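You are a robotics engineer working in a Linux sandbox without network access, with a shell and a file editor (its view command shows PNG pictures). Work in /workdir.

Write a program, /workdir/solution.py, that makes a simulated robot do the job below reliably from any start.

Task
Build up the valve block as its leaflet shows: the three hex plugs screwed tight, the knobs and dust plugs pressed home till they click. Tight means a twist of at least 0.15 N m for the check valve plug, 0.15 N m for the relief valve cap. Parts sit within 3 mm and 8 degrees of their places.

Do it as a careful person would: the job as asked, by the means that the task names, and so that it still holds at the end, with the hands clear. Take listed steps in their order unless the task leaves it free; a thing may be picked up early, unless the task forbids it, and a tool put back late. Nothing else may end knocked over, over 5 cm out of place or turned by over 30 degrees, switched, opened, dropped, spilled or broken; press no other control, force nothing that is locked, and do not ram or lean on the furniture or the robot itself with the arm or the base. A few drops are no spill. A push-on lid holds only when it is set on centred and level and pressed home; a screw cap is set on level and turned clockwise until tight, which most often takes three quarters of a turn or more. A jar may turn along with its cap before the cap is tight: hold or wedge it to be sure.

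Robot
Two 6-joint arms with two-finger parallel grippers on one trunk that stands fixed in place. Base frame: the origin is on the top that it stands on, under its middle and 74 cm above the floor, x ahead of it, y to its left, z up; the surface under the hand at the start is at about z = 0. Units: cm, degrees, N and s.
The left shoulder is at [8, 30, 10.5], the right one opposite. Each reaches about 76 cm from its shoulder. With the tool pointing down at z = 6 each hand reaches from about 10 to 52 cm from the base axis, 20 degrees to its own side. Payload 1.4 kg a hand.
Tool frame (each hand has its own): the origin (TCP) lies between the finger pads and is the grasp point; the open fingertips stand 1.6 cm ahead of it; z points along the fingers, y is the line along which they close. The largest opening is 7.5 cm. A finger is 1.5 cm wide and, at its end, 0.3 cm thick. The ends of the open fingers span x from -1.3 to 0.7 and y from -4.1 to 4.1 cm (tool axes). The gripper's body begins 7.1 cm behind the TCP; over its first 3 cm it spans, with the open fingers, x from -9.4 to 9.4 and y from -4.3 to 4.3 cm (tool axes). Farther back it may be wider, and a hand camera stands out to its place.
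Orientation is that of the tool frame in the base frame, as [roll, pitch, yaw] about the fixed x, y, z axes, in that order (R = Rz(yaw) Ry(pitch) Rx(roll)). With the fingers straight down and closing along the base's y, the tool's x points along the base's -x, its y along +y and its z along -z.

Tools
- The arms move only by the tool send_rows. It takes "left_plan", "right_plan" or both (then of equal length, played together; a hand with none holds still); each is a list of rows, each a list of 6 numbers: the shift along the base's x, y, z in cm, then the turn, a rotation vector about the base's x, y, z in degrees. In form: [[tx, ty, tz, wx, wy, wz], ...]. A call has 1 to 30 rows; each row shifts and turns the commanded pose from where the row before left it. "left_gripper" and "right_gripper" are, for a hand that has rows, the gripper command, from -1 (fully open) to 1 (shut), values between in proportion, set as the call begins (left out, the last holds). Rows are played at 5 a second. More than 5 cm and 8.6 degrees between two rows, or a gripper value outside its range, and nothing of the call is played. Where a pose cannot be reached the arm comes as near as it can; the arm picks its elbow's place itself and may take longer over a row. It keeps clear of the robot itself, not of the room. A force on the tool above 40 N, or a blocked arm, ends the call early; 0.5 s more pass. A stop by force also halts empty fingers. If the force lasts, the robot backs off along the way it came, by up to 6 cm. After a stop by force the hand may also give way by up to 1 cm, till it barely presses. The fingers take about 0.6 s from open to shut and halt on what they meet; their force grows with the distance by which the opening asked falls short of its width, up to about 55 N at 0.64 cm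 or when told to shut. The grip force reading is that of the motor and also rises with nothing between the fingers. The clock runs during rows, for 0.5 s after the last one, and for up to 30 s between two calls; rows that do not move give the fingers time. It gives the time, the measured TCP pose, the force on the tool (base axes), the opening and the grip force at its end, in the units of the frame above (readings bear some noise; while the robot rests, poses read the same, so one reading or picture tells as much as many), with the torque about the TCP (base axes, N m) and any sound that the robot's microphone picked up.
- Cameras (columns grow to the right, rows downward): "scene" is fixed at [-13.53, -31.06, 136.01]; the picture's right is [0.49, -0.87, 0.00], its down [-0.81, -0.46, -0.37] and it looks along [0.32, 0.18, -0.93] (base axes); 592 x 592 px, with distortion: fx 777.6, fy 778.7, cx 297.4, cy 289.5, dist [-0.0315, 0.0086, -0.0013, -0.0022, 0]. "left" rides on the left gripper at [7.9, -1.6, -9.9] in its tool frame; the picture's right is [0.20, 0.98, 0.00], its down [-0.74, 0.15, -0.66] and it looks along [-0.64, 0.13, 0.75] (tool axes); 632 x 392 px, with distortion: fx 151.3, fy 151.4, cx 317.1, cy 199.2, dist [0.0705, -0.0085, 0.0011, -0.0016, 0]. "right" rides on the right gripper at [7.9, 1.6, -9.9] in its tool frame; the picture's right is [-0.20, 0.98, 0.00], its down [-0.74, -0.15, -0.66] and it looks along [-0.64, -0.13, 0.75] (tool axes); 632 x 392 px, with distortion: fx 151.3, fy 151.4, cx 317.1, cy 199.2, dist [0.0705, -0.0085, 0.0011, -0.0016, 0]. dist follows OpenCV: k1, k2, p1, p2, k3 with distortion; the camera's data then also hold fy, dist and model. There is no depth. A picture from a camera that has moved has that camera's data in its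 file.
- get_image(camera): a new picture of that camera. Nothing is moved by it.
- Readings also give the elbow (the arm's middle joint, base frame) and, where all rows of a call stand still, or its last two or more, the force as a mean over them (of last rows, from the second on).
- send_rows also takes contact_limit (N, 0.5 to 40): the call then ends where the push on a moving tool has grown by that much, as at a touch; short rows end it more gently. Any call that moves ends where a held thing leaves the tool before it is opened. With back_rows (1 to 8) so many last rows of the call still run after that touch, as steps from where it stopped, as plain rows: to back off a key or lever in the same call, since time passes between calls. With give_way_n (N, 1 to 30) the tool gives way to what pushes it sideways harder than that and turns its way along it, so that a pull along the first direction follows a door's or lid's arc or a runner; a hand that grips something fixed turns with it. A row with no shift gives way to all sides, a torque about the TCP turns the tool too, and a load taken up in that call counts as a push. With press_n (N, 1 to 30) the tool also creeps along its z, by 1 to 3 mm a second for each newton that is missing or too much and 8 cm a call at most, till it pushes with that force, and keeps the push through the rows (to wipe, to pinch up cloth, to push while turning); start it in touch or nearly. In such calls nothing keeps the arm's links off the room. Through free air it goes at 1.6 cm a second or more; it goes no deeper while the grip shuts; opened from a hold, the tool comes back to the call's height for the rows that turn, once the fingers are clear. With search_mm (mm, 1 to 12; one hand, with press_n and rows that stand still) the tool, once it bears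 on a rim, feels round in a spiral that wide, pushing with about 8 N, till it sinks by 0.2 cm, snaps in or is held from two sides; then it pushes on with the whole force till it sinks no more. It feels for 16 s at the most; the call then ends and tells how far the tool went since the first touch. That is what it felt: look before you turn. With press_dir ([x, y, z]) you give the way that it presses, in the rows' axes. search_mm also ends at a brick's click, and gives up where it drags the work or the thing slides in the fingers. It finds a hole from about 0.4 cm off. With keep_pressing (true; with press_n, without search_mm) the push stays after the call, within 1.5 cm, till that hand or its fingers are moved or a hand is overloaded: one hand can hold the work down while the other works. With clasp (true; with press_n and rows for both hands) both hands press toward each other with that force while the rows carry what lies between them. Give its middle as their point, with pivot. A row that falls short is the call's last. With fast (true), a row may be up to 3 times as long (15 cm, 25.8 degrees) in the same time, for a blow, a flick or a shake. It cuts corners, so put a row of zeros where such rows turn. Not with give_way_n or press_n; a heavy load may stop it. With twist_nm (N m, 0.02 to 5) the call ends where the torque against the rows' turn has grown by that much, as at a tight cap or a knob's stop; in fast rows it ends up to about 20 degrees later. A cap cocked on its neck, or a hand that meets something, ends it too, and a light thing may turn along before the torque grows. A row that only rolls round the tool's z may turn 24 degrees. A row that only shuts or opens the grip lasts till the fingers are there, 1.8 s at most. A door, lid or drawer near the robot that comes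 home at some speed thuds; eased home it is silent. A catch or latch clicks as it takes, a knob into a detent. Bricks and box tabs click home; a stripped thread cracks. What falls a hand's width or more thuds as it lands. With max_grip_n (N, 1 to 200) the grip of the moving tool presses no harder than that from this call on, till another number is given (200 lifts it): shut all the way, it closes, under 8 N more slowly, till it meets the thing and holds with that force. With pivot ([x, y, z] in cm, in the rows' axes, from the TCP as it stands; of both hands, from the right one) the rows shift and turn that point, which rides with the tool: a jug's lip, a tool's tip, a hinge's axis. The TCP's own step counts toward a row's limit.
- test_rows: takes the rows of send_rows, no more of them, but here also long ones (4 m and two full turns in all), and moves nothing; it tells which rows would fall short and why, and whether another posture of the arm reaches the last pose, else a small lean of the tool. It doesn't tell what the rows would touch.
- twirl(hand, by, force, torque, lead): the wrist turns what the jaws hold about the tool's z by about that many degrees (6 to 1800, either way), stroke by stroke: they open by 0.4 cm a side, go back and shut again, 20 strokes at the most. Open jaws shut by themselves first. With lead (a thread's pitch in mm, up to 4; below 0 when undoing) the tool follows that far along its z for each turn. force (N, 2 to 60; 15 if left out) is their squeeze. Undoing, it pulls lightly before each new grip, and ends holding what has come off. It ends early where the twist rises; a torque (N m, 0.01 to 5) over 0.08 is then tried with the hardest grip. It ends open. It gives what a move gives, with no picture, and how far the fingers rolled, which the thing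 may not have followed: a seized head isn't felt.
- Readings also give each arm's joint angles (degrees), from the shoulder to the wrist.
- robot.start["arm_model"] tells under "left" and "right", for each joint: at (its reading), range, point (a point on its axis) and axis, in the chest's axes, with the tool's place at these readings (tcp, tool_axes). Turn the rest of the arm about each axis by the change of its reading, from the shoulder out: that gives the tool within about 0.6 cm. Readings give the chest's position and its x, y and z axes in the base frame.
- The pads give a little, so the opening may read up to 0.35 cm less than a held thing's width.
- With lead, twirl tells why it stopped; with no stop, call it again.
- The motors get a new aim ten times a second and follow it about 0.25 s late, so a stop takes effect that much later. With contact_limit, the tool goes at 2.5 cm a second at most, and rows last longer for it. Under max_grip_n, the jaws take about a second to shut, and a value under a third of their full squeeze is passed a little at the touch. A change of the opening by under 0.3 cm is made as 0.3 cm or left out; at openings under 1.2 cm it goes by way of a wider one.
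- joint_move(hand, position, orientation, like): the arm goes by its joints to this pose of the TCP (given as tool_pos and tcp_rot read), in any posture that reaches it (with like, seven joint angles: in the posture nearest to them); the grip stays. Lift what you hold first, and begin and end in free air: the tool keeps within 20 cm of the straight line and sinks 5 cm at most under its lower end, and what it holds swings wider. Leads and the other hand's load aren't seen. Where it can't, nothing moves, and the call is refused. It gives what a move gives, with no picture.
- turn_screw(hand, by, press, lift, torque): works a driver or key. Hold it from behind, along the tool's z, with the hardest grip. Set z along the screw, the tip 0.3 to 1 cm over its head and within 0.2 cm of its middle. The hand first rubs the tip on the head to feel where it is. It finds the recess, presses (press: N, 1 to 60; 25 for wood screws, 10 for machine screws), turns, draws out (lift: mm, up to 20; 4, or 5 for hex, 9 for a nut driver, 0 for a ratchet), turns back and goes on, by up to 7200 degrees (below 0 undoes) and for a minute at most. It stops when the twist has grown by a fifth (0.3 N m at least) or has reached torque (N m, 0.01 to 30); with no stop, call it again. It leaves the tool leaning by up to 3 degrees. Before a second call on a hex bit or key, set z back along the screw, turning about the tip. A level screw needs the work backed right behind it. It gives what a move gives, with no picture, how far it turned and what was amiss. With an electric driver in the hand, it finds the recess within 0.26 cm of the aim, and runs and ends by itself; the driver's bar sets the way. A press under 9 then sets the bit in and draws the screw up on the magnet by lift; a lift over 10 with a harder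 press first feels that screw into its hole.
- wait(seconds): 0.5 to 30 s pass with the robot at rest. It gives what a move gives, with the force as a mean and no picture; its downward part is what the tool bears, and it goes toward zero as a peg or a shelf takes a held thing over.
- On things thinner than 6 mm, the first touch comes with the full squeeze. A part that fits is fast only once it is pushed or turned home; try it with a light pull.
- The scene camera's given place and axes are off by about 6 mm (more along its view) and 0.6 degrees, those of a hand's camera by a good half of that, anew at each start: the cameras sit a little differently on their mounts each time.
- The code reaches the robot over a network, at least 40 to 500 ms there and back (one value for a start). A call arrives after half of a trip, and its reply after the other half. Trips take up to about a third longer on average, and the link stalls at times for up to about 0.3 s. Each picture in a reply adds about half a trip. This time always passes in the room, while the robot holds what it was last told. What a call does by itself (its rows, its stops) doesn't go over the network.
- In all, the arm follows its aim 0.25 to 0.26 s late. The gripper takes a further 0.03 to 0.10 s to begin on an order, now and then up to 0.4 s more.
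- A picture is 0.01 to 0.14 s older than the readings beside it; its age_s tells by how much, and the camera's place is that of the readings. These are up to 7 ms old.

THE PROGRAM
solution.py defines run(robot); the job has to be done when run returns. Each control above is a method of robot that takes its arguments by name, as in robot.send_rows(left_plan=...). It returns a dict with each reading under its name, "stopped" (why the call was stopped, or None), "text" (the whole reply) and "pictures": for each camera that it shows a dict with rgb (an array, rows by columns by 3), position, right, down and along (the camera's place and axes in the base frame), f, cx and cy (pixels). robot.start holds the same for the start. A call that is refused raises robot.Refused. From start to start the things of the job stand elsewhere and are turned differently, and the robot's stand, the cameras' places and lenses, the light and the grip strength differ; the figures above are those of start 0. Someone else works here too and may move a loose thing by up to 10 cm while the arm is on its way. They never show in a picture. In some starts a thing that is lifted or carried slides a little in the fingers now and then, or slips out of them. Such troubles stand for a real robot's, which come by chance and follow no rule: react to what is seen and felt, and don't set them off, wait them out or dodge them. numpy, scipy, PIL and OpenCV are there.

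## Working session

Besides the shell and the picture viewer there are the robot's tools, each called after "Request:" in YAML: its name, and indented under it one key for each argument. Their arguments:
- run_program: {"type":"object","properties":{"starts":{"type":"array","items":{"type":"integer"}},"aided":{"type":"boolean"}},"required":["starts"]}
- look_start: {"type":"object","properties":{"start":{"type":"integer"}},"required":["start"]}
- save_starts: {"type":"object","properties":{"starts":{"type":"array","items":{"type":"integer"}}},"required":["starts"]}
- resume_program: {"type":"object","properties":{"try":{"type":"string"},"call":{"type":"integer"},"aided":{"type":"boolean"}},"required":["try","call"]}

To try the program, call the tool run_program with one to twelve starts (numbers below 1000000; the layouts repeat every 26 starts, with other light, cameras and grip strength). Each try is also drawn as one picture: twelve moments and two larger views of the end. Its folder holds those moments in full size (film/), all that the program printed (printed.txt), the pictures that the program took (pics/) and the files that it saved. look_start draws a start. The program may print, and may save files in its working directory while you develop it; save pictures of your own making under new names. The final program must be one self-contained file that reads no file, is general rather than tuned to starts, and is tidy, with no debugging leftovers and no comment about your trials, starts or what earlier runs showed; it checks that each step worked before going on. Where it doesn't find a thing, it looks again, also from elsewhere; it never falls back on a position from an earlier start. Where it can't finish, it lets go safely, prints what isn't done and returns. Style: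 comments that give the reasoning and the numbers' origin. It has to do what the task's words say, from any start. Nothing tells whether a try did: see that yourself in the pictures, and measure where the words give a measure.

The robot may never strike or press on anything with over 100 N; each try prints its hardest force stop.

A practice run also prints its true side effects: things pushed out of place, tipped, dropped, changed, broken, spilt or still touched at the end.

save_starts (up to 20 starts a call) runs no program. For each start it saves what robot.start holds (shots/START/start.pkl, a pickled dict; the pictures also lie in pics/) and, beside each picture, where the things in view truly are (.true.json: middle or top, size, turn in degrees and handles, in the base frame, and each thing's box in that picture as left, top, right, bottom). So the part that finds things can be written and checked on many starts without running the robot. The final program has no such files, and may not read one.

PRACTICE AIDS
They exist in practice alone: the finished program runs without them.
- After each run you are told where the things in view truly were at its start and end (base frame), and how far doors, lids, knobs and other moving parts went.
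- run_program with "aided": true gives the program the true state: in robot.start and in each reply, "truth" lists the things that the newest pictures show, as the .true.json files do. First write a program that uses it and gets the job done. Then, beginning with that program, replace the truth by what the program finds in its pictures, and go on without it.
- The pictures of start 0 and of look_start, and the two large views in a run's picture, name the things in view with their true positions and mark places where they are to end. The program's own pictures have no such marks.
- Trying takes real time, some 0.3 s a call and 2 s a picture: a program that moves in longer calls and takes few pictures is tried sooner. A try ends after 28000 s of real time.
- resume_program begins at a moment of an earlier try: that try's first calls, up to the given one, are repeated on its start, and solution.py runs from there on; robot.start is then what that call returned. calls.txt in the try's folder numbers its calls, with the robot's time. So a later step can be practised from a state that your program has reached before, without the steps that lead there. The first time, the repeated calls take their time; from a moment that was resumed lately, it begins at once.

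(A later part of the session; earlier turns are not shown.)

```bash
cd /workdir && wc -l src/* && cat src/70_handle*
```

```text
   133 src/10_base.py
   454 src/20_arm.py
   299 src/30_block.py
   368 src/40_parts.py
   208 src/50_room.py
   400 src/55_find.py
   252 src/60_look.py
   518 src/70_handle.py
   370 src/80_job.py
  3002 total
# ---------------------------------------------------------------------------------------------
# Taking parts, standing them up and handing them on
# ---------------------------------------------------------------------------------------------

BITE = 0.45  # the fingertips end this far past the point at which they pinch
GIVE = 0.05  # by this much a light touch reads too deep
TILTS = np.array([0, 12, -12, 24, -24, 34, -34, 43])  # beyond these the hand meets the bench
HEADINGS = np.arange(0, 360, 10)

# left: the part's tilt after the hand has done what it can to right it; risk: the share of the
# cost that is due to tight gaps and earlier failures; direct: it can go straight to its seat.
Grip = namedtuple("Grip", "arm point axes joints opening left risk cost axis askew direct")


def tips_beyond(axes, way, width=0.0):
    """How far the fingertips' corners reach that way, from the point at which they pinch."""
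    corners = axes @ np.array([[x, 0, BITE + 0.15] for x in (FRONT, FINGER[0, 1])]).T
    return (way @ corners).max(-1) + np.abs(axes[..., 1] @ way) * width / 2


def ring_grips(ring):
    """An O-ring would fold if squeezed across, so it is taken by its cord.

    On its peg, the hand is rolled to bring one finger under its outside.
    """
    rolls = (25, -25) if ring.perched else (0,)
    axes = np.array([aimed(HEADINGS, tilt, roll) for tilt in (0, 14, -14, 26) for roll in rolls])
    side = np.resize([-1, 1], len(axes))[:, None, None]
    cord = ring.centre + (ring.kind.radius - 0.5) * side * unit(axes[..., 1] * [1, 1, 0])
    return cord - (TIP - 0.1) * axes[..., 2], axes, ring.kind.width


def square_grips(part, floor):
    """Tool points, axes and the part's width, as [style, heading], with the pads square to it.

    In one style the part sits alike in the hand.
    """
    kind, headings, width = part.kind, HEADINGS, part.kind.width
    if kind in RINGS:
        return ring_grips(part)
    if abs(part.axis[2]) < 0.99 and kind is not KNOB:
        headings = np.degrees(np.arctan2(part.axis[1], part.axis[0])) + np.array([0, 180])
    if part.axis[2] < 0.99:
        width = 2 * kind.radius
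    axes = aimed(headings, TILTS[:, None])
    heights = np.full(axes.shape[:2], kind.waist)
    if kind.hem:
        heights = np.where(axes[..., 2] @ part.axis < 0.1, np.minimum(
            kind.hem + tips_beyond(axes, -part.axis), kind.length + 0.1), kind.length / 2)
    pinch = part.at(heights)
    pinch[..., 2] = np.maximum(pinch[..., 2], floor + 0.15 + tips_beyond(axes, -UP))
    return pinch - (TIP - BITE) * axes[..., 2], axes, width


def askew_grips(part, floor, axes, aside):
    """Tool points and openings for any axes, and whether the pads get far enough round the part.

    It may lie that far off to one side; then one finger rakes it to the middle.
    """
    kind, rise = part.kind, np.outer(axes[..., 1] @ part.axis, UP)
    near, far = kind.depth(rise), kind.depth(-rise)
    height = kind.waist if part.axis[2] > 0.99 else kind.length / 2
    pinch = part.at(height) + axes[..., 1] * (
        aside + (far - near) / 2 - (height - kind.length / 2) * rise[:, 2])[:, None]
    openings = near + far + 2 * np.abs(aside) + 0.7
    lift = np.maximum(floor + 0.15 + tips_beyond(axes, -UP, openings + 0.3) - pinch[:, 2], 0)
    sound = (lift < 0.45) & (openings <= WIDE) & (openings * np.abs(axes[:, 2, 1]) < 1.8)
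    return pinch + np.outer(lift, UP) - (TIP - BITE) * axes[..., 2], openings, sound


def gripped(part, point, axes):
    """A part in the tool frame, once the pads have pushed it to the middle and square to them."""
    held, kind = part.seen_from(point, axes), part.kind
    if kind is KNOB:
        held.centre[1] -= held.at(kind.waist)[1]
    elif kind not in RINGS:
        held.centre[1], held.axis = 0, -UP if kind is BALL else unit(held.axis * [1, 0, 1])
    return held


def awkward(joints):
    """A cost that prefers postures with the wrist near the middle of its range."""
    return np.abs(joints[..., 5]) / 100 + np.abs(joints[..., 4] - 90) / 60


class Handler(Bench):
    """Finds a part and ends up holding it upright in a hand that can bring it to its seat."""

    def __init__(self, robot):
        super().__init__(robot)
        self.finder = Finder(self.room)
        self.failures = []  # the grips that did not work
        self.unfound = 0  # how many of its kind were missing when a part was last taken

    # -- planning

    def usable(self, arm, points, axes, opening, skip=(), rise=2.5, margin=3.0):
        """Joint angles at tool poses and straight above them, and the least gap on the way."""
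        gaps, joints = np.full(len(points), -9.0), np.zeros((len(points), 2, 6))
        good = (axes[:, 2, 2] < -0.5) & (norm((points - arm.base)[:, :2]) < 62)
        if good.any():
            low, reached = arm.solve(points[good], axes[good], margin=margin)
            joints[good, 0] = low
            good[good] = reached
        if good.any():
            high, reached = arm.solve(points[good] + rise * UP, axes[good], joints[good, 0], margin)
            joints[good, 1] = high
            good[good] = reached
        if good.any():
            way = np.concatenate([joints[good], joints[good].mean(1, keepdims=True)], 1)
            opening = np.broadcast_to(opening, good.shape)[good, None]
            gaps[good] = self.room.clearance(arm, way, opening, skip=skip).min(1)
        return joints, gaps

    @staticmethod
    def first_reachable(arm, joints, order, sink=0.6):
        """The first of these pairs of postures that the robot lets the arm take."""
        return next((i for i in order[:25] if arm.can_reach(joints[i, ::-1], sink=sink)), None)

    def put_poses(self, arm, held, seat, margin=3.0):
        """Tool axes and postures that hold a part over its seat, spun about it, best first."""
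        tool = np.array([0.0, 1.0, 0.0])
        tool = unit(tool - (tool @ held.axis) * held.axis)
        axes = turn(np.outer(HEADINGS, UP)) @ np.array([np.cross(tool, held.axis), tool, held.axis])
        points = seat.point(seat.aim) - axes @ held.at(0)
        # The gaps are judged with the fingertips just clear of the block.
        lowest = (points[:, None] + fingertips(held.kind.width) @ transposed(axes))[..., 2].min()
        lift = max(TOP + 0.2 - lowest, 0)
        joints, gaps = self.usable(arm, points + lift * UP, axes, held.kind.width + 0.6, (),
                                   max(seat.rim, 0) + 2.0 - seat.aim - lift, margin)
        cost = awkward(joints[:, 0]) + norm(joints[:, 1] - arm.joints) / 400
        cost -= np.minimum(gaps, 0.5)
        order = [i for i in cost.argsort() if gaps[i] > 0]
        return axes[order], joints[order]

    def plan_grip(self, part, seat, like=None):
        """The best way to take a part: straight to its seat, or else on to a free place.

        With like, the hand is there already and keeps near that grip.
        """
        ways = [(0.0, partial(self.plain_grips, 1.3)), (0.7, partial(self.plain_grips, 0.7))]
        if part.kind not in RINGS and not (part.perched and part.centre[2] > 2):
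            ways.append((2.0, self.cornered_grips))
        options = []
        for cost, way in ways:
            grips = [grip._replace(cost=grip.cost + cost)
                     for arm in ([like.arm] if like else self.able)
                     for grip in way(arm, part, seat, like)]
            grips.sort(key=lambda grip: grip.cost)
            options += grips[:12] + grips[12:200:8]  # the best ones may all be out of reach alike
            if grips and grips[0].risk < 1.2:
                break
        options.sort(key=lambda grip: grip.cost)
        for slack, grip in product((0.6, 0.25), options):
            if grip.arm.can_reach(grip.joints[::-1], slack, slack):
                part.axis = grip.axis
                return grip
        raise Trouble(f"there is no way to take the {part.kind.name}")

    def destined(self, grip, part, seat, fits, style=0):
        """A grip with the note whether it leads straight to the seat; fits caches that by style."""
        if style not in fits:
            held = gripped(part, grip.point, grip.axes)
            fits[style] = len(self.put_poses(grip.arm, held, seat, 4.5)[1]) > 1
        # A spool that is put down has to lie, and is hard to get upright again.
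        detour = 0 if fits[style] else 30 if part.kind is SPOOL else 4
        return grip._replace(direct=fits[style], cost=grip.cost + detour)

    def plain_grips(self, room, arm, part, seat, like):
        """Yields clear grips with the pads square to the part, and open by that much beyond it."""
        kind, upright = part.kind, part.axis[2] > 0.99
        ready = (upright or kind is SPOOL) and not part.lodged
        for axis in [part.axis] + [-part.axis] * (kind.reversible and not upright):
            part.axis = axis
            points, axes, width = square_grips(part, max(part.foot, self.room.level(part.centre)))
            styles = np.indices(points.shape[:2])[0]
            fits = {} if ready else dict.fromkeys(styles[:, 0], False)
            keep = norm(turn_of(axes @ like.axes.T)) < 11 if like else styles >= 0
            openings = np.full(keep.sum(), width + room)
            for i, grip in self.rate(arm, part, points[keep], axes[keep], openings)[0].items():
                yield self.destined(grip, part, seat, fits, styles[keep][i])

    def cornered_grips(self, arm, part, seat, like):
        """Yields unlike grips for a part in a tight spot, only to get it out of there.

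        The gaps are too narrow for a grid to hit, so the best of random grips are varied on.
        """
        random, found = self.room.random, []
        axes = aimed(*random.uniform([0, -38, -30], [360, 46, 30], (1500, 3)).T)
        if like:
            axes = turn(random.normal(0, 2, (200, 3))) @ like.axes
        aside = random.uniform(-2.5, 2.5, len(axes)) * random.integers(2, size=len(axes))
        floor = max(part.foot, self.room.level(part.centre))
        for spread in (1.5, 1) if like else (7, 5, 3, 2, 2):
            points, openings, sound = askew_grips(part, floor, axes, aside)
            axes, aside = axes[sound], aside[sound]
            grips, gaps = self.rate(arm, part, points[sound], axes, openings[sound], True)
            costs = 100 - gaps
            for i, grip in grips.items():
                costs[i] = grip.cost + abs(aside[i]) / 2
                found.append(grip._replace(cost=costs[i]))
            if gaps.max(initial=-9) < -3:
                break
            best = costs.argsort()[:40].repeat(8)
            noise = random.normal(0, spread, (len(best), 4))
            axes, aside = turn(noise[:, :3]) @ axes[best], aside[best] + noise[:, 3] / 15
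        fits = {} if part.kind is BALL else {0: False}
        while found:
            best = min(found, key=lambda grip: grip.cost)
            yield self.destined(best, part, seat, fits)
            found = [grip for grip in found if np.abs(grip.joints - best.joints).max() > 5]

    def rate(self, arm, part, points, axes, openings, askew=False):
        """The grips that keep clear of everything else, by their numbers, and all their gaps."""
        joints, gaps = self.usable(arm, points, axes, openings, [part])
        least = 0.01 if part.kind in RINGS else 0.1
        for share in (0.67, 0.33) * askew:  # nothing else may lie between the fingers
            if (clear := gaps > least).any():
                gaps[clear] = np.minimum(gaps[clear], self.room.clearance(
                    arm, joints[clear, 0], share * openings[clear], skip=[part]))
        clear = np.flatnonzero(gaps > least)
        if not len(clear):
            return {}, gaps
        points, axes, joints, openings = points[clear], axes[clear], joints[clear], openings[clear]
        # Where the bench itself is the nearest thing, the gap to the others is what counts.
        higher = self.usable(arm, points + 0.6 * UP, axes, openings, [part])[1]
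        risks = (2 * np.maximum(0.6 - gaps[clear], 0) + 1.5 * (1 - higher.clip(0, 1))
                 + np.maximum(1.5 - arm.own_gap(joints[:, 0]), 0))
        for failed in self.failures:
            risks += 2.0 * ((norm(points - failed.point) < 1.5)
                            & (norm(turn_of(axes @ failed.axes.T)) < 25))
        eyes = points + 2.5 * UP + axes @ arm.nominal_eye
        blind = self.room.behind_block(eyes, part.centre, 0.6) & (part.foot < TOP - 1)
        left = tilt_of(apply(aimed(0, np.arange(-39, 46, 3)), (part.axis @ axes)[:, None])).min(1)
        costs = (risks + tilt_of(-axes[..., 2]) / 15 + awkward(joints[:, 0]) + 1.5 * blind
                 + norm(part.centre - arm.base) / 30 + (part.axis[2] < 0.99) * left / 4)
        return {i: Grip(arm, *row, part.axis, askew, False) for i, *row
                in zip(clear, points, axes, joints, openings, left, risks, costs)}, gaps

    def free_places(self, giver, seat):
        """Places on the bench with room all round, best for the hand nearest to the seat."""
        x, y = np.meshgrid(np.arange(15, 45, 2.0), np.arange(-42, 43, 2.0) + self.block.origin[1])
        places = np.c_[x.ravel(), y.ravel(), np.zeros(x.size)]
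        room = np.min([box_distance(places + UP, *box) - 2 * (box[2][2] > 5)
                       for box in self.room.boxes()]
                      + [rod_distance(places + UP, *rod) for rod in self.room.rods()], axis=0)
        taker = min(self.able, key=lambda arm: norm(arm.base - seat.point(0)))
        cost = -np.minimum(room, 6) + norm(places - giver.pose()[0]) / 20
        for arm in (giver, taker):
            cost += np.maximum(np.abs(norm(places - arm.base) - 29) - 6, 0) * 0.6
        return places[[i for i in cost.argsort() if room[i] > 2.5]]

    # -- doing

    def view_of(self, part, arm):
        """A picture from where the hand is. For a part on the block, that sets the arm right."""
        return self.align(arm, part.centre) if part.centre[2] > TOP - 1 else self.snap(arm)

    def touch(self, grip):
        """Feels for the bench or the tray near a grip. Gives how much higher the hand really is.

        Away from the block the arm's height is off by up to 1 cm. The fingers go down on either
        side of the part if there is room, or else on a free spot near it.
        """
        arm, opening, options = grip.arm, min(grip.opening + 0.8, WIDE), []
        shifts = np.vstack([np.zeros(3)] + [radius * circle(12) for radius in (3.5, 5, 7, 10)])
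        lean = np.degrees(np.cross(grip.axes[:, 2], -UP))
        for share in (0, 0.5):
            axes = turn(share * lean) @ grip.axes
            tips = fingertips(opening) @ axes.T
            points = grip.point + TIP * (grip.axes - axes)[:, 2] + shifts
            levels = self.room.level(points[:, None, None] + tips[:, None] + 0.8 * circle(6))
            floors = levels.max((1, 2))
            points[:, 2] = floors + 0.7 - tips[:, 2].min()
            joints, gaps = self.usable(arm, points, np.tile(axes, (len(points), 1, 1)), opening)
            good = (gaps > 0.5) & (levels.min((1, 2)) == floors) & np.isin(floors, (0, TRAY_TOP))
            cost = norm(shifts) + 6 * share + 3 * np.maximum(2 - arm.own_gap(joints[:, 0]), 0)
            cost += self.room.random.uniform(0, 5 * (len(self.failures) > 1), len(cost))
            options += [(cost[i], share or norm(shifts[i]), floors[i], joints[i])
                        for i in np.flatnonzero(good)]
        options.sort(key=lambda option: option[0])
        i = self.first_reachable(arm, np.array([option[3] for option in options]),
                                 range(len(options)), 2.0)
        if i is None:
            return 0.0
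        _, detour, floor, joints = options[i]
        if detour:
            self.travel(arm, joints[1], opening, rest=1)
        arm.slide(*arm.pose(joints[0]), speed=6.0, opening=opening, free=False)
        felt = arm.feel(0.45, 2.0, firm=True)
        point, axes = felt or arm.pose()
        error = floor - GIVE - (point + fingertips(arm.width) @ axes.T)[:, 2].min()
        if not felt or abs(error) > 1.3:
            raise Trouble("the fingers did not find the bench")
        arm.correct(error * UP)
        if detour:
            arm.rise(3.0)
            self.travel(arm, grip.joints[1], grip.opening, rest=1)
        return error

    def take(self, grip, part, view):
        """From above the part that a view has shown: down, shut, and up again with it."""
        arm, kind, planned = grip.arm, part.kind, part.centre
        ring, self.unfound = kind in RINGS, self.finder.missing(kind)
        if part.lodged:  # a touch may send it down
            self.finder.forget(part)
        if part.centre[2] < TOP - 1:
            ray = part.centre - view.eye  # seen from higher up, a part lies farther off
            part.centre = part.centre - self.touch(grip) * (view.arm is arm) * ray * [1, 1, 0] / ray[2]
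        arm.slide(grip.point + part.centre - planned + 1.4 * UP, grip.axes, speed=6.0, rest=3,
                  opening=grip.opening)
        view = self.view_of(part, arm)
        found = self.finder.locate([view], part, 0.8)
        if found.seen:
            part.centre = found.centre
        elif found.views and kind is not SPOOL:
            raise Trouble(f"the {kind.name} is no longer there")
        point = grip.point + part.centre - planned
        stop = point + 0.5 * ring * UP  # the last bit presses on the O-ring's peg
        if arm.slide(stop, grip.axes, speed=4.0, rest=3):
            arm.settle(stop, grip.axes, 0.08, height=0.13)
        if norm(arm.miss(stop, grip.axes, TIP * UP)[0]) > 0.45:
            raise Trouble(f"something keeps the fingers from the {kind.name}")
        if ring:
            arm.slide(point, grip.axes, speed=2.0, rest=3, free=False)
        held = gripped(part, *arm.pose())
        arm.shut(kind.squeeze)
        # The pads give by about 0.1 cm; a hexagon may be held by its corners.
        least, most = kind.width - 0.4, kind.width + (0.3 if kind in SCREWED else 0.02)
        if ring:
            least, most = 0.25, 0.85
        elif part.axis[2] < 0.99 or grip.askew or part.lodged:
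            least, most = 0.6 * kind.width, min(grip.opening - 0.2, 2 * kind.radius + kind.length)
        if not least < arm.width < most:
            width = arm.width
            arm.let_go(grip.opening)
            self.finder.blanks.append(part.centre)
            raise Trouble(f"the fingers shut to {width} cm, which is no {kind.name}")
        arm.load, arm.held_width = held, arm.width
        arm.slide(point + 2.3 * UP, grip.axes, speed=5.0, rest=3, free=False)
        self.finder.forget(part)
        if part.perched and ring:
            self.room.pegs.append((part.centre - 0.5 * UP, UP, 1.3, 0.9))
        if part.perched and kind is SPOOL:
            self.finder.emptied.append(part.centre)
        if kind not in (BALL, SPOOL):  # these mirror the fingers, and show where they are not
            if self.room.behind_block(arm.camera(arm.joints)[0], part.centre + 2.3 * UP, 1.0):
                arm.rise(4.0)
            found = self.finder.in_hand(arm, self.snap(arm))
            arm.load = found if found.seen else held
        arm.correct(-arm.local)

    def release(self, arm, opening=None, rise=2.5):
        arm.let_go(opening or max(arm.width + 0.7, 1.25))  # under 1.2 cm it would overshoot
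        arm.rise(rise)
        arm.correct(-arm.local)

    def rest_poses(self, arm, seat, tilt):
        """Tool poses that put the held part down at that tilt, with their costs.

        From 22 degrees a part rights itself. A knob that is not upright would roll back, so it
        is rested in one of the block's ports, which holds it at any tilt.
        """
        held, kind = arm.load, arm.load.kind
        axes = aimed(0, np.arange(-46, 50, 3.0))
        if kind in RINGS:
            side = unit(np.cross(held.axis, [1, 0, 0]))
            axes = np.array([[np.cross(side, held.axis), side, held.axis]])
        miss = np.abs(tilt_of(axes @ held.axis) - tilt)
        keep = miss < (22 if tilt == 0 else miss.min() + 40 if kind is KNOB else 5)
        axes = (turn(np.outer(HEADINGS[::2], UP))[:, None] @ axes[keep]).reshape(-1, 3, 3)
        miss = np.tile(miss[keep], len(HEADINGS[::2]))
        middles, depths = axes @ held.centre, kind.depth(axes @ held.axis)
        if kind is KNOB and tilt:  # the middle of a ball of 1.4 cm, over a hole of 1.03 cm
            places = np.array([place for place in self.block.point(list(PORTS.values()))
                               if all(norm(part.centre - place) > 3 for part in self.room.parts)])
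            middles, depths = axes @ held.at(kind.waist), 0.95
        else:
            places = self.free_places(arm, seat)[:48:4]
        tips = -(fingertips(arm.width + 0.7) @ transposed(axes))[..., 2].min(1)
        heights = np.maximum(depths - middles[:, 2], tips) + 0.03
        points = places[:, None] - middles * [1, 1, 0] + np.outer(heights, UP)
        cost = np.maximum(miss, 2) / 3 + np.arange(len(places))[:, None] / 4
        return points.reshape(-1, 3), np.tile(axes, (len(places), 1, 1)), cost.ravel()

    def plan_rest(self, arm, seat):
        """Where to put the held part: upright, or else so that the next grip gets it further."""
        held, kind = arm.load, arm.load.kind
        for tilt in (0, 1) if kind is KNOB else kind.rests:
            points, axes, cost = self.rest_poses(arm, seat, tilt)
            if not len(points):
                continue
            joints, gaps = self.usable(arm, points + 0.1 * UP, axes, arm.width + 1.2)
            cost += awkward(joints[:, 0]) - np.minimum(arm.own_gap(joints[:, 0]), 3)
            cost += self.room.random.uniform(0, 2 if tilt else 0, len(cost))
            options = []
            for i in [i for i in cost.argsort() if gaps[i] > 0][:12]:
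                part = held.posed(points[i], axes[i])
                if tilt == 0:
                    part = Part(kind, np.r_[part.centre[:2], kind.length / 2])
                try:
                    left = self.plan_grip(part, seat).left if tilt else 0
                except Trouble:
                    left = 180
                if arm.can_reach(joints[i, ::-1]):
                    options.append((left, points[i], axes[i], joints[i, 1], part))
                    if left < max(18, tilt_of(part.axis) - 72):
                        break
            if options:
                return min(options, key=lambda option: option[0])[1:]
        raise Trouble(f"there is no place for the {kind.name}")

    def set_down(self, arm, seat):
        """Puts the held part on a free place, as upright as the hand can tilt it."""
        point, axes, above, part = self.plan_rest(arm, seat)
        part.perched = part.centre[2] > TOP
        self.travel(arm, above)
        if part.perched:
            self.align(arm, part.centre)
        arm.slide(point + 0.6 * UP, axes, speed=5.0, rest=3)
        if part.perched:
            arm.settle(point + 0.6 * UP, axes, 0.12)
        arm.feel(0.35, 2.0)
        arm.follow([arm.joints], free=False)  # takes the weight off it
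        part.gain = part.match = 2.0
        self.finder.finds.append({part.kind: part})
        self.release(arm, arm.width + 1.2)
        self.finder.share_out()
        return part

    def take_stock(self, views=()):
        """Looks all over the bench for the furniture and for the loose parts."""
        views = [*views, *self.survey(views=views)]
        find_furniture(self.room, views)
        self.finder.finds = [find for find in self.finder.finds if not (
            best_of(find).perched and best_of(find).kind in (SPOOL, *RINGS))]
        self.finder.share_out()
        self.finder.look_in_trays(views, True)
        self.finder.discover(views)
        return views

    def search(self, kind, near=None):
        """Looks round a place, then all over the bench, till a missing part of that kind shows."""
        finder, missing = self.finder, self.finder.missing(kind, kind.sure)
        if not finder.missing(kind):
            return
        for radius in () if near is None else (13, 26):
            for view in self.survey(near, radius):
                finder.look_in_trays([view], False)
                finder.discover([view])
                if finder.missing(kind, kind.sure) < missing:
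                    return
        views = self.take_stock()
        if finder.missing(kind, kind.sure) >= missing:
            finder.discover(views, [TOP], [kind])  # last, as the block's holes and marks mislead

    def confirm(self, part, arm):
        """A fresh view of a part, if possible from where the hand is, and the part as it shows."""
        view = self.view_of(part, arm)
        if not self.finder.shows(view, part):
            view = self.look_at(part)
        return view, self.finder.recheck(part, [view]) if self.finder.shows(view, part) else part

    def examine(self, part, views=()):
        """Looks at a part from several sides to tell how it lies, or where it has gone."""
        views = list(views)
        while len(views) < (4 if part.kind is KNOB else 3):
            views.append(self.look_at(part, views))
        if self.finder.recheck(part, views) is None:
            self.finder.discover(views)

    def fetch(self, seat):
        """Gives the arm that holds the seat's part, upright and within reach of the seat."""
        kind, examined, spot = seat.kind, np.full(3, np.inf), None
        missing = min(self.finder.missing(kind), self.finder.loose[kind] - 1)
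        for _ in range(24):
            if self.finder.missing(kind) > missing:
                self.search(kind, spot)
                missing = self.finder.missing(kind)
            parts = [part for part in self.room.parts if part.kind is kind]
            if not parts:
                break
            # Of a pair, the left one goes to the left seat.
            part = min(parts, key=lambda part: norm(part.centre - spot) if spot is not None else (
                self.finder.blanks_at(part), -part.centre[1] * seat.bore[1]))
            spot = part.centre
            try:
                grip = self.plan_grip(part, seat)
            except Trouble:
                if norm(spot - examined) < 1.5:
                    self.finder.blanks.append(spot)
                    raise
                self.examine(part)
                examined = spot
                continue
            self.travel(grip.arm, grip.joints[1], grip.opening)
            view, fresh = self.confirm(part, grip.arm)
            if fresh is None or fresh.kind is not kind:
                continue
            spot = fresh.centre
            if fresh.doubtful and norm(spot - examined) > 1.5:
                self.examine(fresh, [view])
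                examined = spot
            elif (norm(spot - part.centre) < 1.2 and abs(fresh.axis @ part.axis) > 0.9
                  and abs(fresh.axis[2] - part.axis[2]) < 0.2):
                try:
                    grip = self.plan_grip(fresh, seat, grip)
                except Trouble:
                    continue
                if np.abs(grip.joints[1] - grip.arm.joints).max() > (1 if grip.askew else 4):
                    self.travel(grip.arm, grip.joints[1], grip.opening, rest=1)
                self.failures.append(grip)
                self.take(grip, fresh, view)
                self.failures.pop()
                if grip.direct:
                    return grip.arm
                spot, examined = self.set_down(grip.arm, seat).centre, np.full(3, np.inf)
        raise Trouble(f"no {kind.name} could be taken")
```

```bash
cd /workdir && cat src/80_job*
```

```text
# ---------------------------------------------------------------------------------------------
# The job
# ---------------------------------------------------------------------------------------------


class Seat:
    """Where a part goes. Heights are those of the part's lower end over the block's top.

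    A part that misses its hole stops at the rim, one that is commanded to the aim and gets
    below enough is in, and rest is where it ends up. Readings of a touch are 0.2 cm too deep.
    """

    def __init__(self, block, kind, bore, rim, aim, enough, rest):
        self.block, self.kind, self.bore = block, kind, bore
        self.rim, self.aim, self.enough, self.rest = rim, aim, enough, rest
        self.drops = rest < -2  # the part falls down its bore once it is let go
        self.filled = self.done = False

    def point(self, height):
        return self.block.point(self.bore) + height * UP

    def part(self, height=None):
        height = self.rest if height is None else height
        return Part(self.kind, self.point(height + self.kind.length / 2))


# The leaflet's steps 2 to 9: part, bores, and the heights rim, aim, enough and rest.
LEAFLET = [
    (POPPET, [RELIEF_BORE], -0.5, -1.2, -0.8, -5.9),
    (BALL, CHECK_BORES, -0.2, -0.55, -0.2, -4.95),
    (RELIEF_SPRING, [RELIEF_BORE], -SEAT, -1.6, -1.1, -4.05),
    (CHECK_SPRING, CHECK_BORES, -SEAT, -1.45, -1.05, -3.4),
    (RELIEF_RING, [RELIEF_BORE], 0.4, 0.4, 0.95, -0.42),
    (CHECK_RING, CHECK_BORES, 0.4, 0.4, 0.95, -0.42),
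    (RELIEF_CAP, [RELIEF_BORE], 0.05, -1.2, -0.55, -1.3),
    (CHECK_PLUG, CHECK_BORES, 0.05, -1.2, -0.55, -1.3),
    (RETURN_SPRING, SPOOL_BORES, 0.0, -1.1, -0.7, -5.9),
    (SPOOL, SPOOL_BORES, 0.0, -3.2, -0.7, -3.65),
    (KNOB, SPOOL_BORES, 4.05, 3.1, 3.45, 2.85),
    (DUST_PLUGS["red"], [PORTS["red"]], 0.0, -1.0, -0.6, -1.0),
    (DUST_PLUGS["blue"], [PORTS["blue"]], 0.0, -1.0, -0.6, -1.0)]
# The depth and the radius of the opening through which each coloured part drops.
MOUTHS = {POPPET: (SEAT, 1.24), RELIEF_SPRING: (SEAT, 1.24), CHECK_SPRING: (SEAT, 1.04),
          RETURN_SPRING: (0.0, 0.81)}

# Where to try when a part misses its hole, along the tool's x and y. Holes take a part from
# about 0.15 cm off, and the pads tell its y better than the camera tells its x.
HOPS = [(0, 0), (0.2, 0), (-0.2, 0), (0, 0.18), (0, -0.18), (0.4, 0), (-0.4, 0),
        (0.2, 0.2), (-0.2, -0.2), (0.2, -0.2), (-0.2, 0.2), (0.6, 0), (-0.6, 0)]


class Job(Handler):
    """Builds the parts in, one seat after the other."""

    def __init__(self, robot):
        super().__init__(robot)
        self.seats = []

    @property
    def holder(self):
        return next((arm for arm in self.arms if arm.load is not None), None)

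    def hover(self, arm, seat):
        """Holds the part over its seat; gives the tool's axes."""
        axes, joints = self.put_poses(arm, arm.load, seat, 2.0)
        i = self.first_reachable(arm, joints, range(len(joints)))
        if i is None:
            raise Trouble(f"the {seat.kind.name} cannot be brought to its seat in this grip")
        self.travel(arm, joints[i, 1], rest=1)
        arm.slide(seat.point(max(seat.rim, 0) + 1.2) - axes[i] @ arm.load.at(0), axes[i],
                  speed=5.0, rest=4)
        view = self.align(arm, arm.load.posed(*arm.pose()).at(0))
        if seat.kind.colour != "steel":  # it may have slid in the fingers on the way
            found = self.finder.in_hand(arm, view, 0.85)
            if found.match > 0.45 and norm(found.centre - arm.load.centre) > 0.25:
                arm.load = found
        return axes[i]

    def lower(self, arm, seat):
        """Lowers the held part into its hole, trying round about where it meets the rim."""
        axes, end = self.hover(arm, seat), arm.load.at(0)
        side = unit(axes[:, 1] * [1, 1, 0])

        def pose(height, hop):
            return seat.point(height) - axes @ end + np.array(hop) @ [np.cross(side, UP), side]

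        depth = max(seat.aim, seat.rim - 1.2)
        for hop in HOPS:
            arm.slide(pose(seat.rim + 0.6, hop), axes, speed=4.0, rest=2, free=False)
            arm.slide(pose(seat.rim + 0.25, hop), axes, speed=3.0, rest=3)
            arm.settle(pose(seat.rim + 0.25, hop), axes, 0.05, end, 0.2)
            arm.slide(pose(depth, hop), axes, speed=2.5, rest=3, free=False)
            lag = self.height(arm) - depth
            if lag > 0.25 and arm.force[2] < 3.5:  # the joints stick; nothing is in the way
                arm.slide(pose(depth - lag + 0.1, hop), axes, speed=2.5, rest=3, free=False)
            # What is to drop down its bore must hang free, or it has only slid in the fingers.
            if self.height(arm) < seat.enough and not (seat.drops and arm.force[2] > 4.5):
                if seat.aim < depth - 0.1:
                    arm.slide(pose(seat.aim, hop), axes, speed=3.0, rest=3, free=False)
                return
        raise Trouble(f"the {seat.kind.name} does not go in")

    @staticmethod
    def height(arm):
        return arm.load.posed(*arm.pose()).at(0)[2] - TOP

    def over(self, point, headings, opening):
        """The arm and the heading, of these, with which the fingers reach a point on the block."""
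        options = []
        for arm in self.able:
            joints, gaps = self.usable(arm, np.tile(point + 0.2 * UP, (len(headings), 1)),
                                       aimed(headings), opening, self.room.fitted, 2.3)
            costs = awkward(joints[:, 0]) + np.arange(len(headings)) / 8 + 0.7 * arm.folded
            i = self.first_reachable(arm, joints, [i for i in costs.argsort() if gaps[i] > 0])
            if i is not None:
                options.append((costs[i], arm, headings[i], joints[i, 1]))
        if not options:
            raise Trouble("no hand reaches that place on the block")
        _, arm, heading, joints = min(options, key=lambda option: option[0])
        self.travel(arm, joints, opening)
        return arm, aimed(heading)

    def ring_offset(self, arm, seat):
        """How far off its seat an O-ring seems to lie, if the hand's camera shows it at all."""
        view, home, ring = self.fitted_view(self.snap(arm)), seat.part(), seat.part()
        for starts in (np.zeros((1, 3)), 2.2 * circle(8)):
            if not ring.seen:
                ring = max((self.finder.locate([view], Part(seat.kind, home.centre + start), 1.3)
                            for start in starts), key=lambda part: part.gain)
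                ring = self.finder.locate([view], self.finder.locate([view], ring), 0.3)
        return [ring.centre - home.centre] if ring.seen else []

    def centre_ring(self, arm, seat):
        """Tells whether an O-ring lies flat in its seat; one that rides on the rim is wiped in.

        Such a ring is raised and off to one side. From one side the two may cancel, so it is
        looked at from two. Then the fingers shut just over the block's top, along the line on
        which it is off, till they are as far apart as it is wide, and it drops in.
        """
        width, middle = 2 * seat.kind.radius, seat.point(TIP + 0.2)
        for _ in range(7):
            offsets = self.ring_offset(arm, seat)
            behind = np.degrees(np.arctan2(*arm.pose()[1][1::-1, 0]))
            arm, _ = self.over(middle, behind + np.array([0, 30, -30, 60, -60, 90, -90]), WIDE)
            offsets += self.ring_offset(arm, seat)
            if not offsets:
                return False
            if norm(offsets).max() < 0.2:  # a seated one measures up to 0.15 cm off
                return True
            way, far = unit(np.mean(offsets, 0)), norm(offsets).max()
            point = middle + way * max(far - 1.4, 0)
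            heading = np.degrees(np.arctan2(way[1], way[0])) + np.array(
                [side + swing for swing in (0, 15, -15, 30, -30) for side in (90, -90)])
            arm, axes = self.over(point, heading, min(width + 2 * far + 0.9, WIDE))
            self.align(arm, point)
            arm.slide(point + 0.4 * UP, axes, speed=5.0, rest=3)
            arm.settle(point, axes, 0.06, height=0.1)
            arm.shut(14, width - 0.1)
            self.release(arm, width + 0.6)
        raise Trouble(f"the {seat.kind.name} does not lie flat")

    def press_home(self, arm, seat):
        """Presses in steps till the click; push fits here take up to about 25 N."""
        joints = arm.joints
        for force in (8, 14, 20, 26, 31, 35):
            arm.push(joints, force)
            if "snap" in arm.heard or self.height(arm) < seat.rest - 1.2:  # or it has slid off
                break
        arm.follow([joints], speed=6.0, free=False)
        if "snap" not in arm.heard:
            raise Trouble(f"the {seat.kind.name} did not click")

    def tighten(self, seat):
        """Screws a plug in by strokes of whole flats; tells whether it was there to be turned."""
        kind, options = seat.kind, []
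        opening, angles = 2 * kind.radius + 0.6, np.arange(-180, 181, 10)
        point = seat.point(0.85 + TIP + 0.15)  # the fingertips just over the flange
        for arm in self.able:
            outward = np.degrees(np.arctan2(*(point - arm.base)[1::-1]))
            joints, gaps = self.usable(arm, np.tile(point, (len(angles), 1)), aimed(outward + angles),
                                       opening, self.room.fitted[-1:], 1.8)
            for first, flats in product(range(len(angles)), (1, 2, 3)):
                span = slice(first, first + 6 * flats + 1)
                if first + 6 * flats < len(angles) and gaps[span].min() > 0.1:
                    options.append((awkward(joints[span, 0]).max() - 2 * flats
                                    + 0.5 * arm.folded,
                                    arm, outward + angles[span][::-1], joints[span][::-1]))
        options.sort(key=lambda option: option[0])
        for _, arm, headings, joints in options[:30]:
            if arm.can_reach([joints[0, 1], *joints[::2, 0]]):
                break
        else:
            raise Trouble(f"the {kind.name} cannot be turned")
        self.travel(arm, joints[0, 1], opening)
        self.align(arm, point)
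        turned = 0
        while turned < 2000:
            arm.slide(point, aimed(headings[0]), speed=5.0, rest=3)
            arm.settle(point, aimed(headings[0]), 0.12, height=0.15)
            if norm(arm.miss(point, aimed(headings[0]), TIP * UP)[0]) > 0.45:
                raise Trouble(f"something keeps the fingers from the {kind.name}'s head")
            arm.shut(20)
            if arm.width < 0.5 * kind.width:
                self.release(arm, opening)
                return False
            if arm.reply["stopped"] or not kind.width - 0.5 < arm.width < kind.width + 0.3:
                raise Trouble(f"the fingers do not hold the {kind.name}'s head")
            for heading in headings[3::3]:
                turned += 30
                free = self.turn_head(arm, point - 0.15 * UP, aimed(heading), twist_nm=0.3)
                if (not free or abs(self.twist(arm)) > 0.22) and self.is_tight(arm):
                    self.release(arm, opening)
                    return True
            arm.let_go(opening)
            for heading in headings[::-6][1:-1]:
                arm.slide(point, aimed(heading), speed=15.0, rest=0)
        raise Trouble(f"the {kind.name} does not get tight")

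    @staticmethod
    def turn_head(arm, point, axes, **options):
        """Turns the fingers with a plug's head between them; tells whether they got there."""
        free = arm.slide(point, axes, speed=8.0, free=False, **options)
        if arm.width < 2.0:  # the smallest head is 2.7 cm across its flats
            raise Trouble("the fingers have slid off a plug's head")
        return free

    @staticmethod
    def twist(arm):
        return arm.reply[arm.hand + "_torque"][2]

    def is_tight(self, arm):
        """Turns on gently. The wrist's friction is about 0.1 N m of what the torque reads."""
        point, axes = arm.pose()
        for angle in range(2, 21, 2):
            self.turn_head(arm, point, turn(-angle * UP) @ axes, rest=3)
            if self.twist(arm) > 0.36:
                return True
        return False

    def book(self, seat, filled):
        """Notes that a seat has got its part, or has not after all."""
        seat.filled = filled
        self.room.fitted = [seat.part() for seat in self.seats if seat.filled]
        self.finder.loose[seat.kind] += -1 if filled else 1
        self.finder.share_out()

    def place(self, seat):
        """Brings a part to its seat, and lets go of it once it is in."""
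        arm = self.holder or self.fetch(seat)
        arm.heard = ""
        try:
            self.lower(arm, seat)
            if seat.kind in CLICKED:
                self.press_home(arm, seat)
        except Trouble:
            if seat.kind is KNOB and arm.load is not None:
                # Its hole is somewhere underneath, and will show when it is turned over.
                arm.load.tip(-arm.load.axis)
            raise
        self.book(seat, True)
        self.release(arm, rise=4.0 if seat.kind is SPOOL else 2.5)
        return arm

    def has_dropped(self, arm, seat):
        """Whether a coloured part has gone down its bore; one that has not is loose again."""
        view, (depth, radius) = self.fitted_view(self.snap(arm)), MOUTHS[seat.kind]
        if not self.finder.sticks_out(view, seat.kind, seat.point(-depth), radius):
            return True
        stuck = self.finder.locate([view], seat.part(seat.aim), 0.6)
        stuck.perched = True
        lying = self.finder.identify([view], stuck.centre, TOP, [seat.kind]).get(seat.kind, stuck)
        part = max(stuck, lying, key=lambda part: part.gain)
        if part.match > 0.35:
            self.finder.finds.append({seat.kind: part})
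            self.finder.share_out()
        return part.match <= 0.35

    def is_in(self, seat, arm):
        """Sees a part home that has been let go. The others were felt or heard going in."""
        if seat.kind in SCREWED:
            return self.tighten(seat)
        if seat.kind not in (*RINGS, *MOUTHS):
            return True
        arm = arm or self.over(seat.point(TIP + 0.2), HEADINGS[::3], WIDE)[0]
        return self.centre_ring(arm, seat) if seat.kind in RINGS else self.has_dropped(arm, seat)

    def fit(self, seat):
        """Builds one part in. After a trouble it goes on from where it was."""
        if not self.is_in(seat, None if seat.filled else self.place(seat)):
            self.book(seat, False)
            raise Trouble(f"the {seat.kind.name} is not in its seat")
        seat.done = True

    def trace(self, arm, seat, place):
        """Looks for a part that has got away at that place.

        What was right over its bore and shows nowhere else has gone into it.
        """
        kind, above = seat.kind, norm((place - seat.point(0))[:2]) < 2.0
        if not (above and kind in MOUTHS) or self.has_dropped(arm, seat):
            self.search(kind, place)
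        if above and self.finder.missing(kind) > self.unfound and kind not in CLICKED:
            self.book(seat, True)
        self.unfound = self.finder.missing(kind)

    def recover(self, seat, trouble):
        """Gets the hands clear, and puts down what they hold if there is a place for it."""
        for arm in [arm for arm in self.able if arm.load is not None or not arm.folded]:
            place = (arm.load.posed(*arm.pose()).centre if arm.load else arm.pose()[0])
            if arm.load is not None and not isinstance(trouble, Dropped):
                arm.rise(2.5)
                arm.correct(-arm.local)
                if seat.kind is not SPOOL:  # that cannot be stood on the bench
                    self.set_down(arm, seat)
                continue
            self.release(arm, (arm.held_width if arm.load else arm.width) + 0.6, 2.0)
            if self.finder.missing(seat.kind) > self.unfound:
                self.trace(arm, seat, place)

    def persist(self, seat):
        """Tries a step till it is done, with a fresh look at everything after every third try."""
        trouble, self.failures, self.unfound = None, [], self.finder.missing(seat.kind)
        for attempt in range(10):
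            try:
                if trouble is not None:
                    self.recover(seat, trouble)
                if attempt % 3 == 0 and attempt and not (seat.filled or self.holder):
                    self.take_stock()
                return self.fit(seat)
            except SETBACKS as new:
                trouble = new
        raise trouble

    def prepare(self):
        self.bearings()
        self.take_stock(self.views)
        self.seats = [Seat(self.block, kind, bore, *heights)
                      for kind, bores, *heights in LEAFLET for bore in bores]

    def build(self):
        for seat in self.seats:
            if not seat.done:
                self.persist(seat)

    def stand_back(self):
        """Lets go of what is held, on the bench if that can be done, and folds both arms away."""
        for arm in self.arms:
            if arm.load is not None:
                with suppress(*SETBACKS):
                    self.set_down(arm, next(seat for seat in self.seats if not seat.done))
            if arm.load is not None:
                with suppress(Trouble):
                    arm.feel(0.5, 8.0)
                self.release(arm)
        for arm in sorted(self.arms, key=lambda arm: arm.folded) * 2:
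            with suppress(Trouble):
                self.travel(arm, arm.home)


def run(robot):
    job = Job(robot)
    try:
        job.prepare()
        job.build()
        print("The valve block is built up.")
    except SETBACKS as trouble:
        left = [seat.kind.name for seat in job.seats if not seat.done]
        print(f"Stopped, as {trouble}. Not built in: {', '.join(left) or 'any part'}.")
    finally:
        job.stand_back()
```

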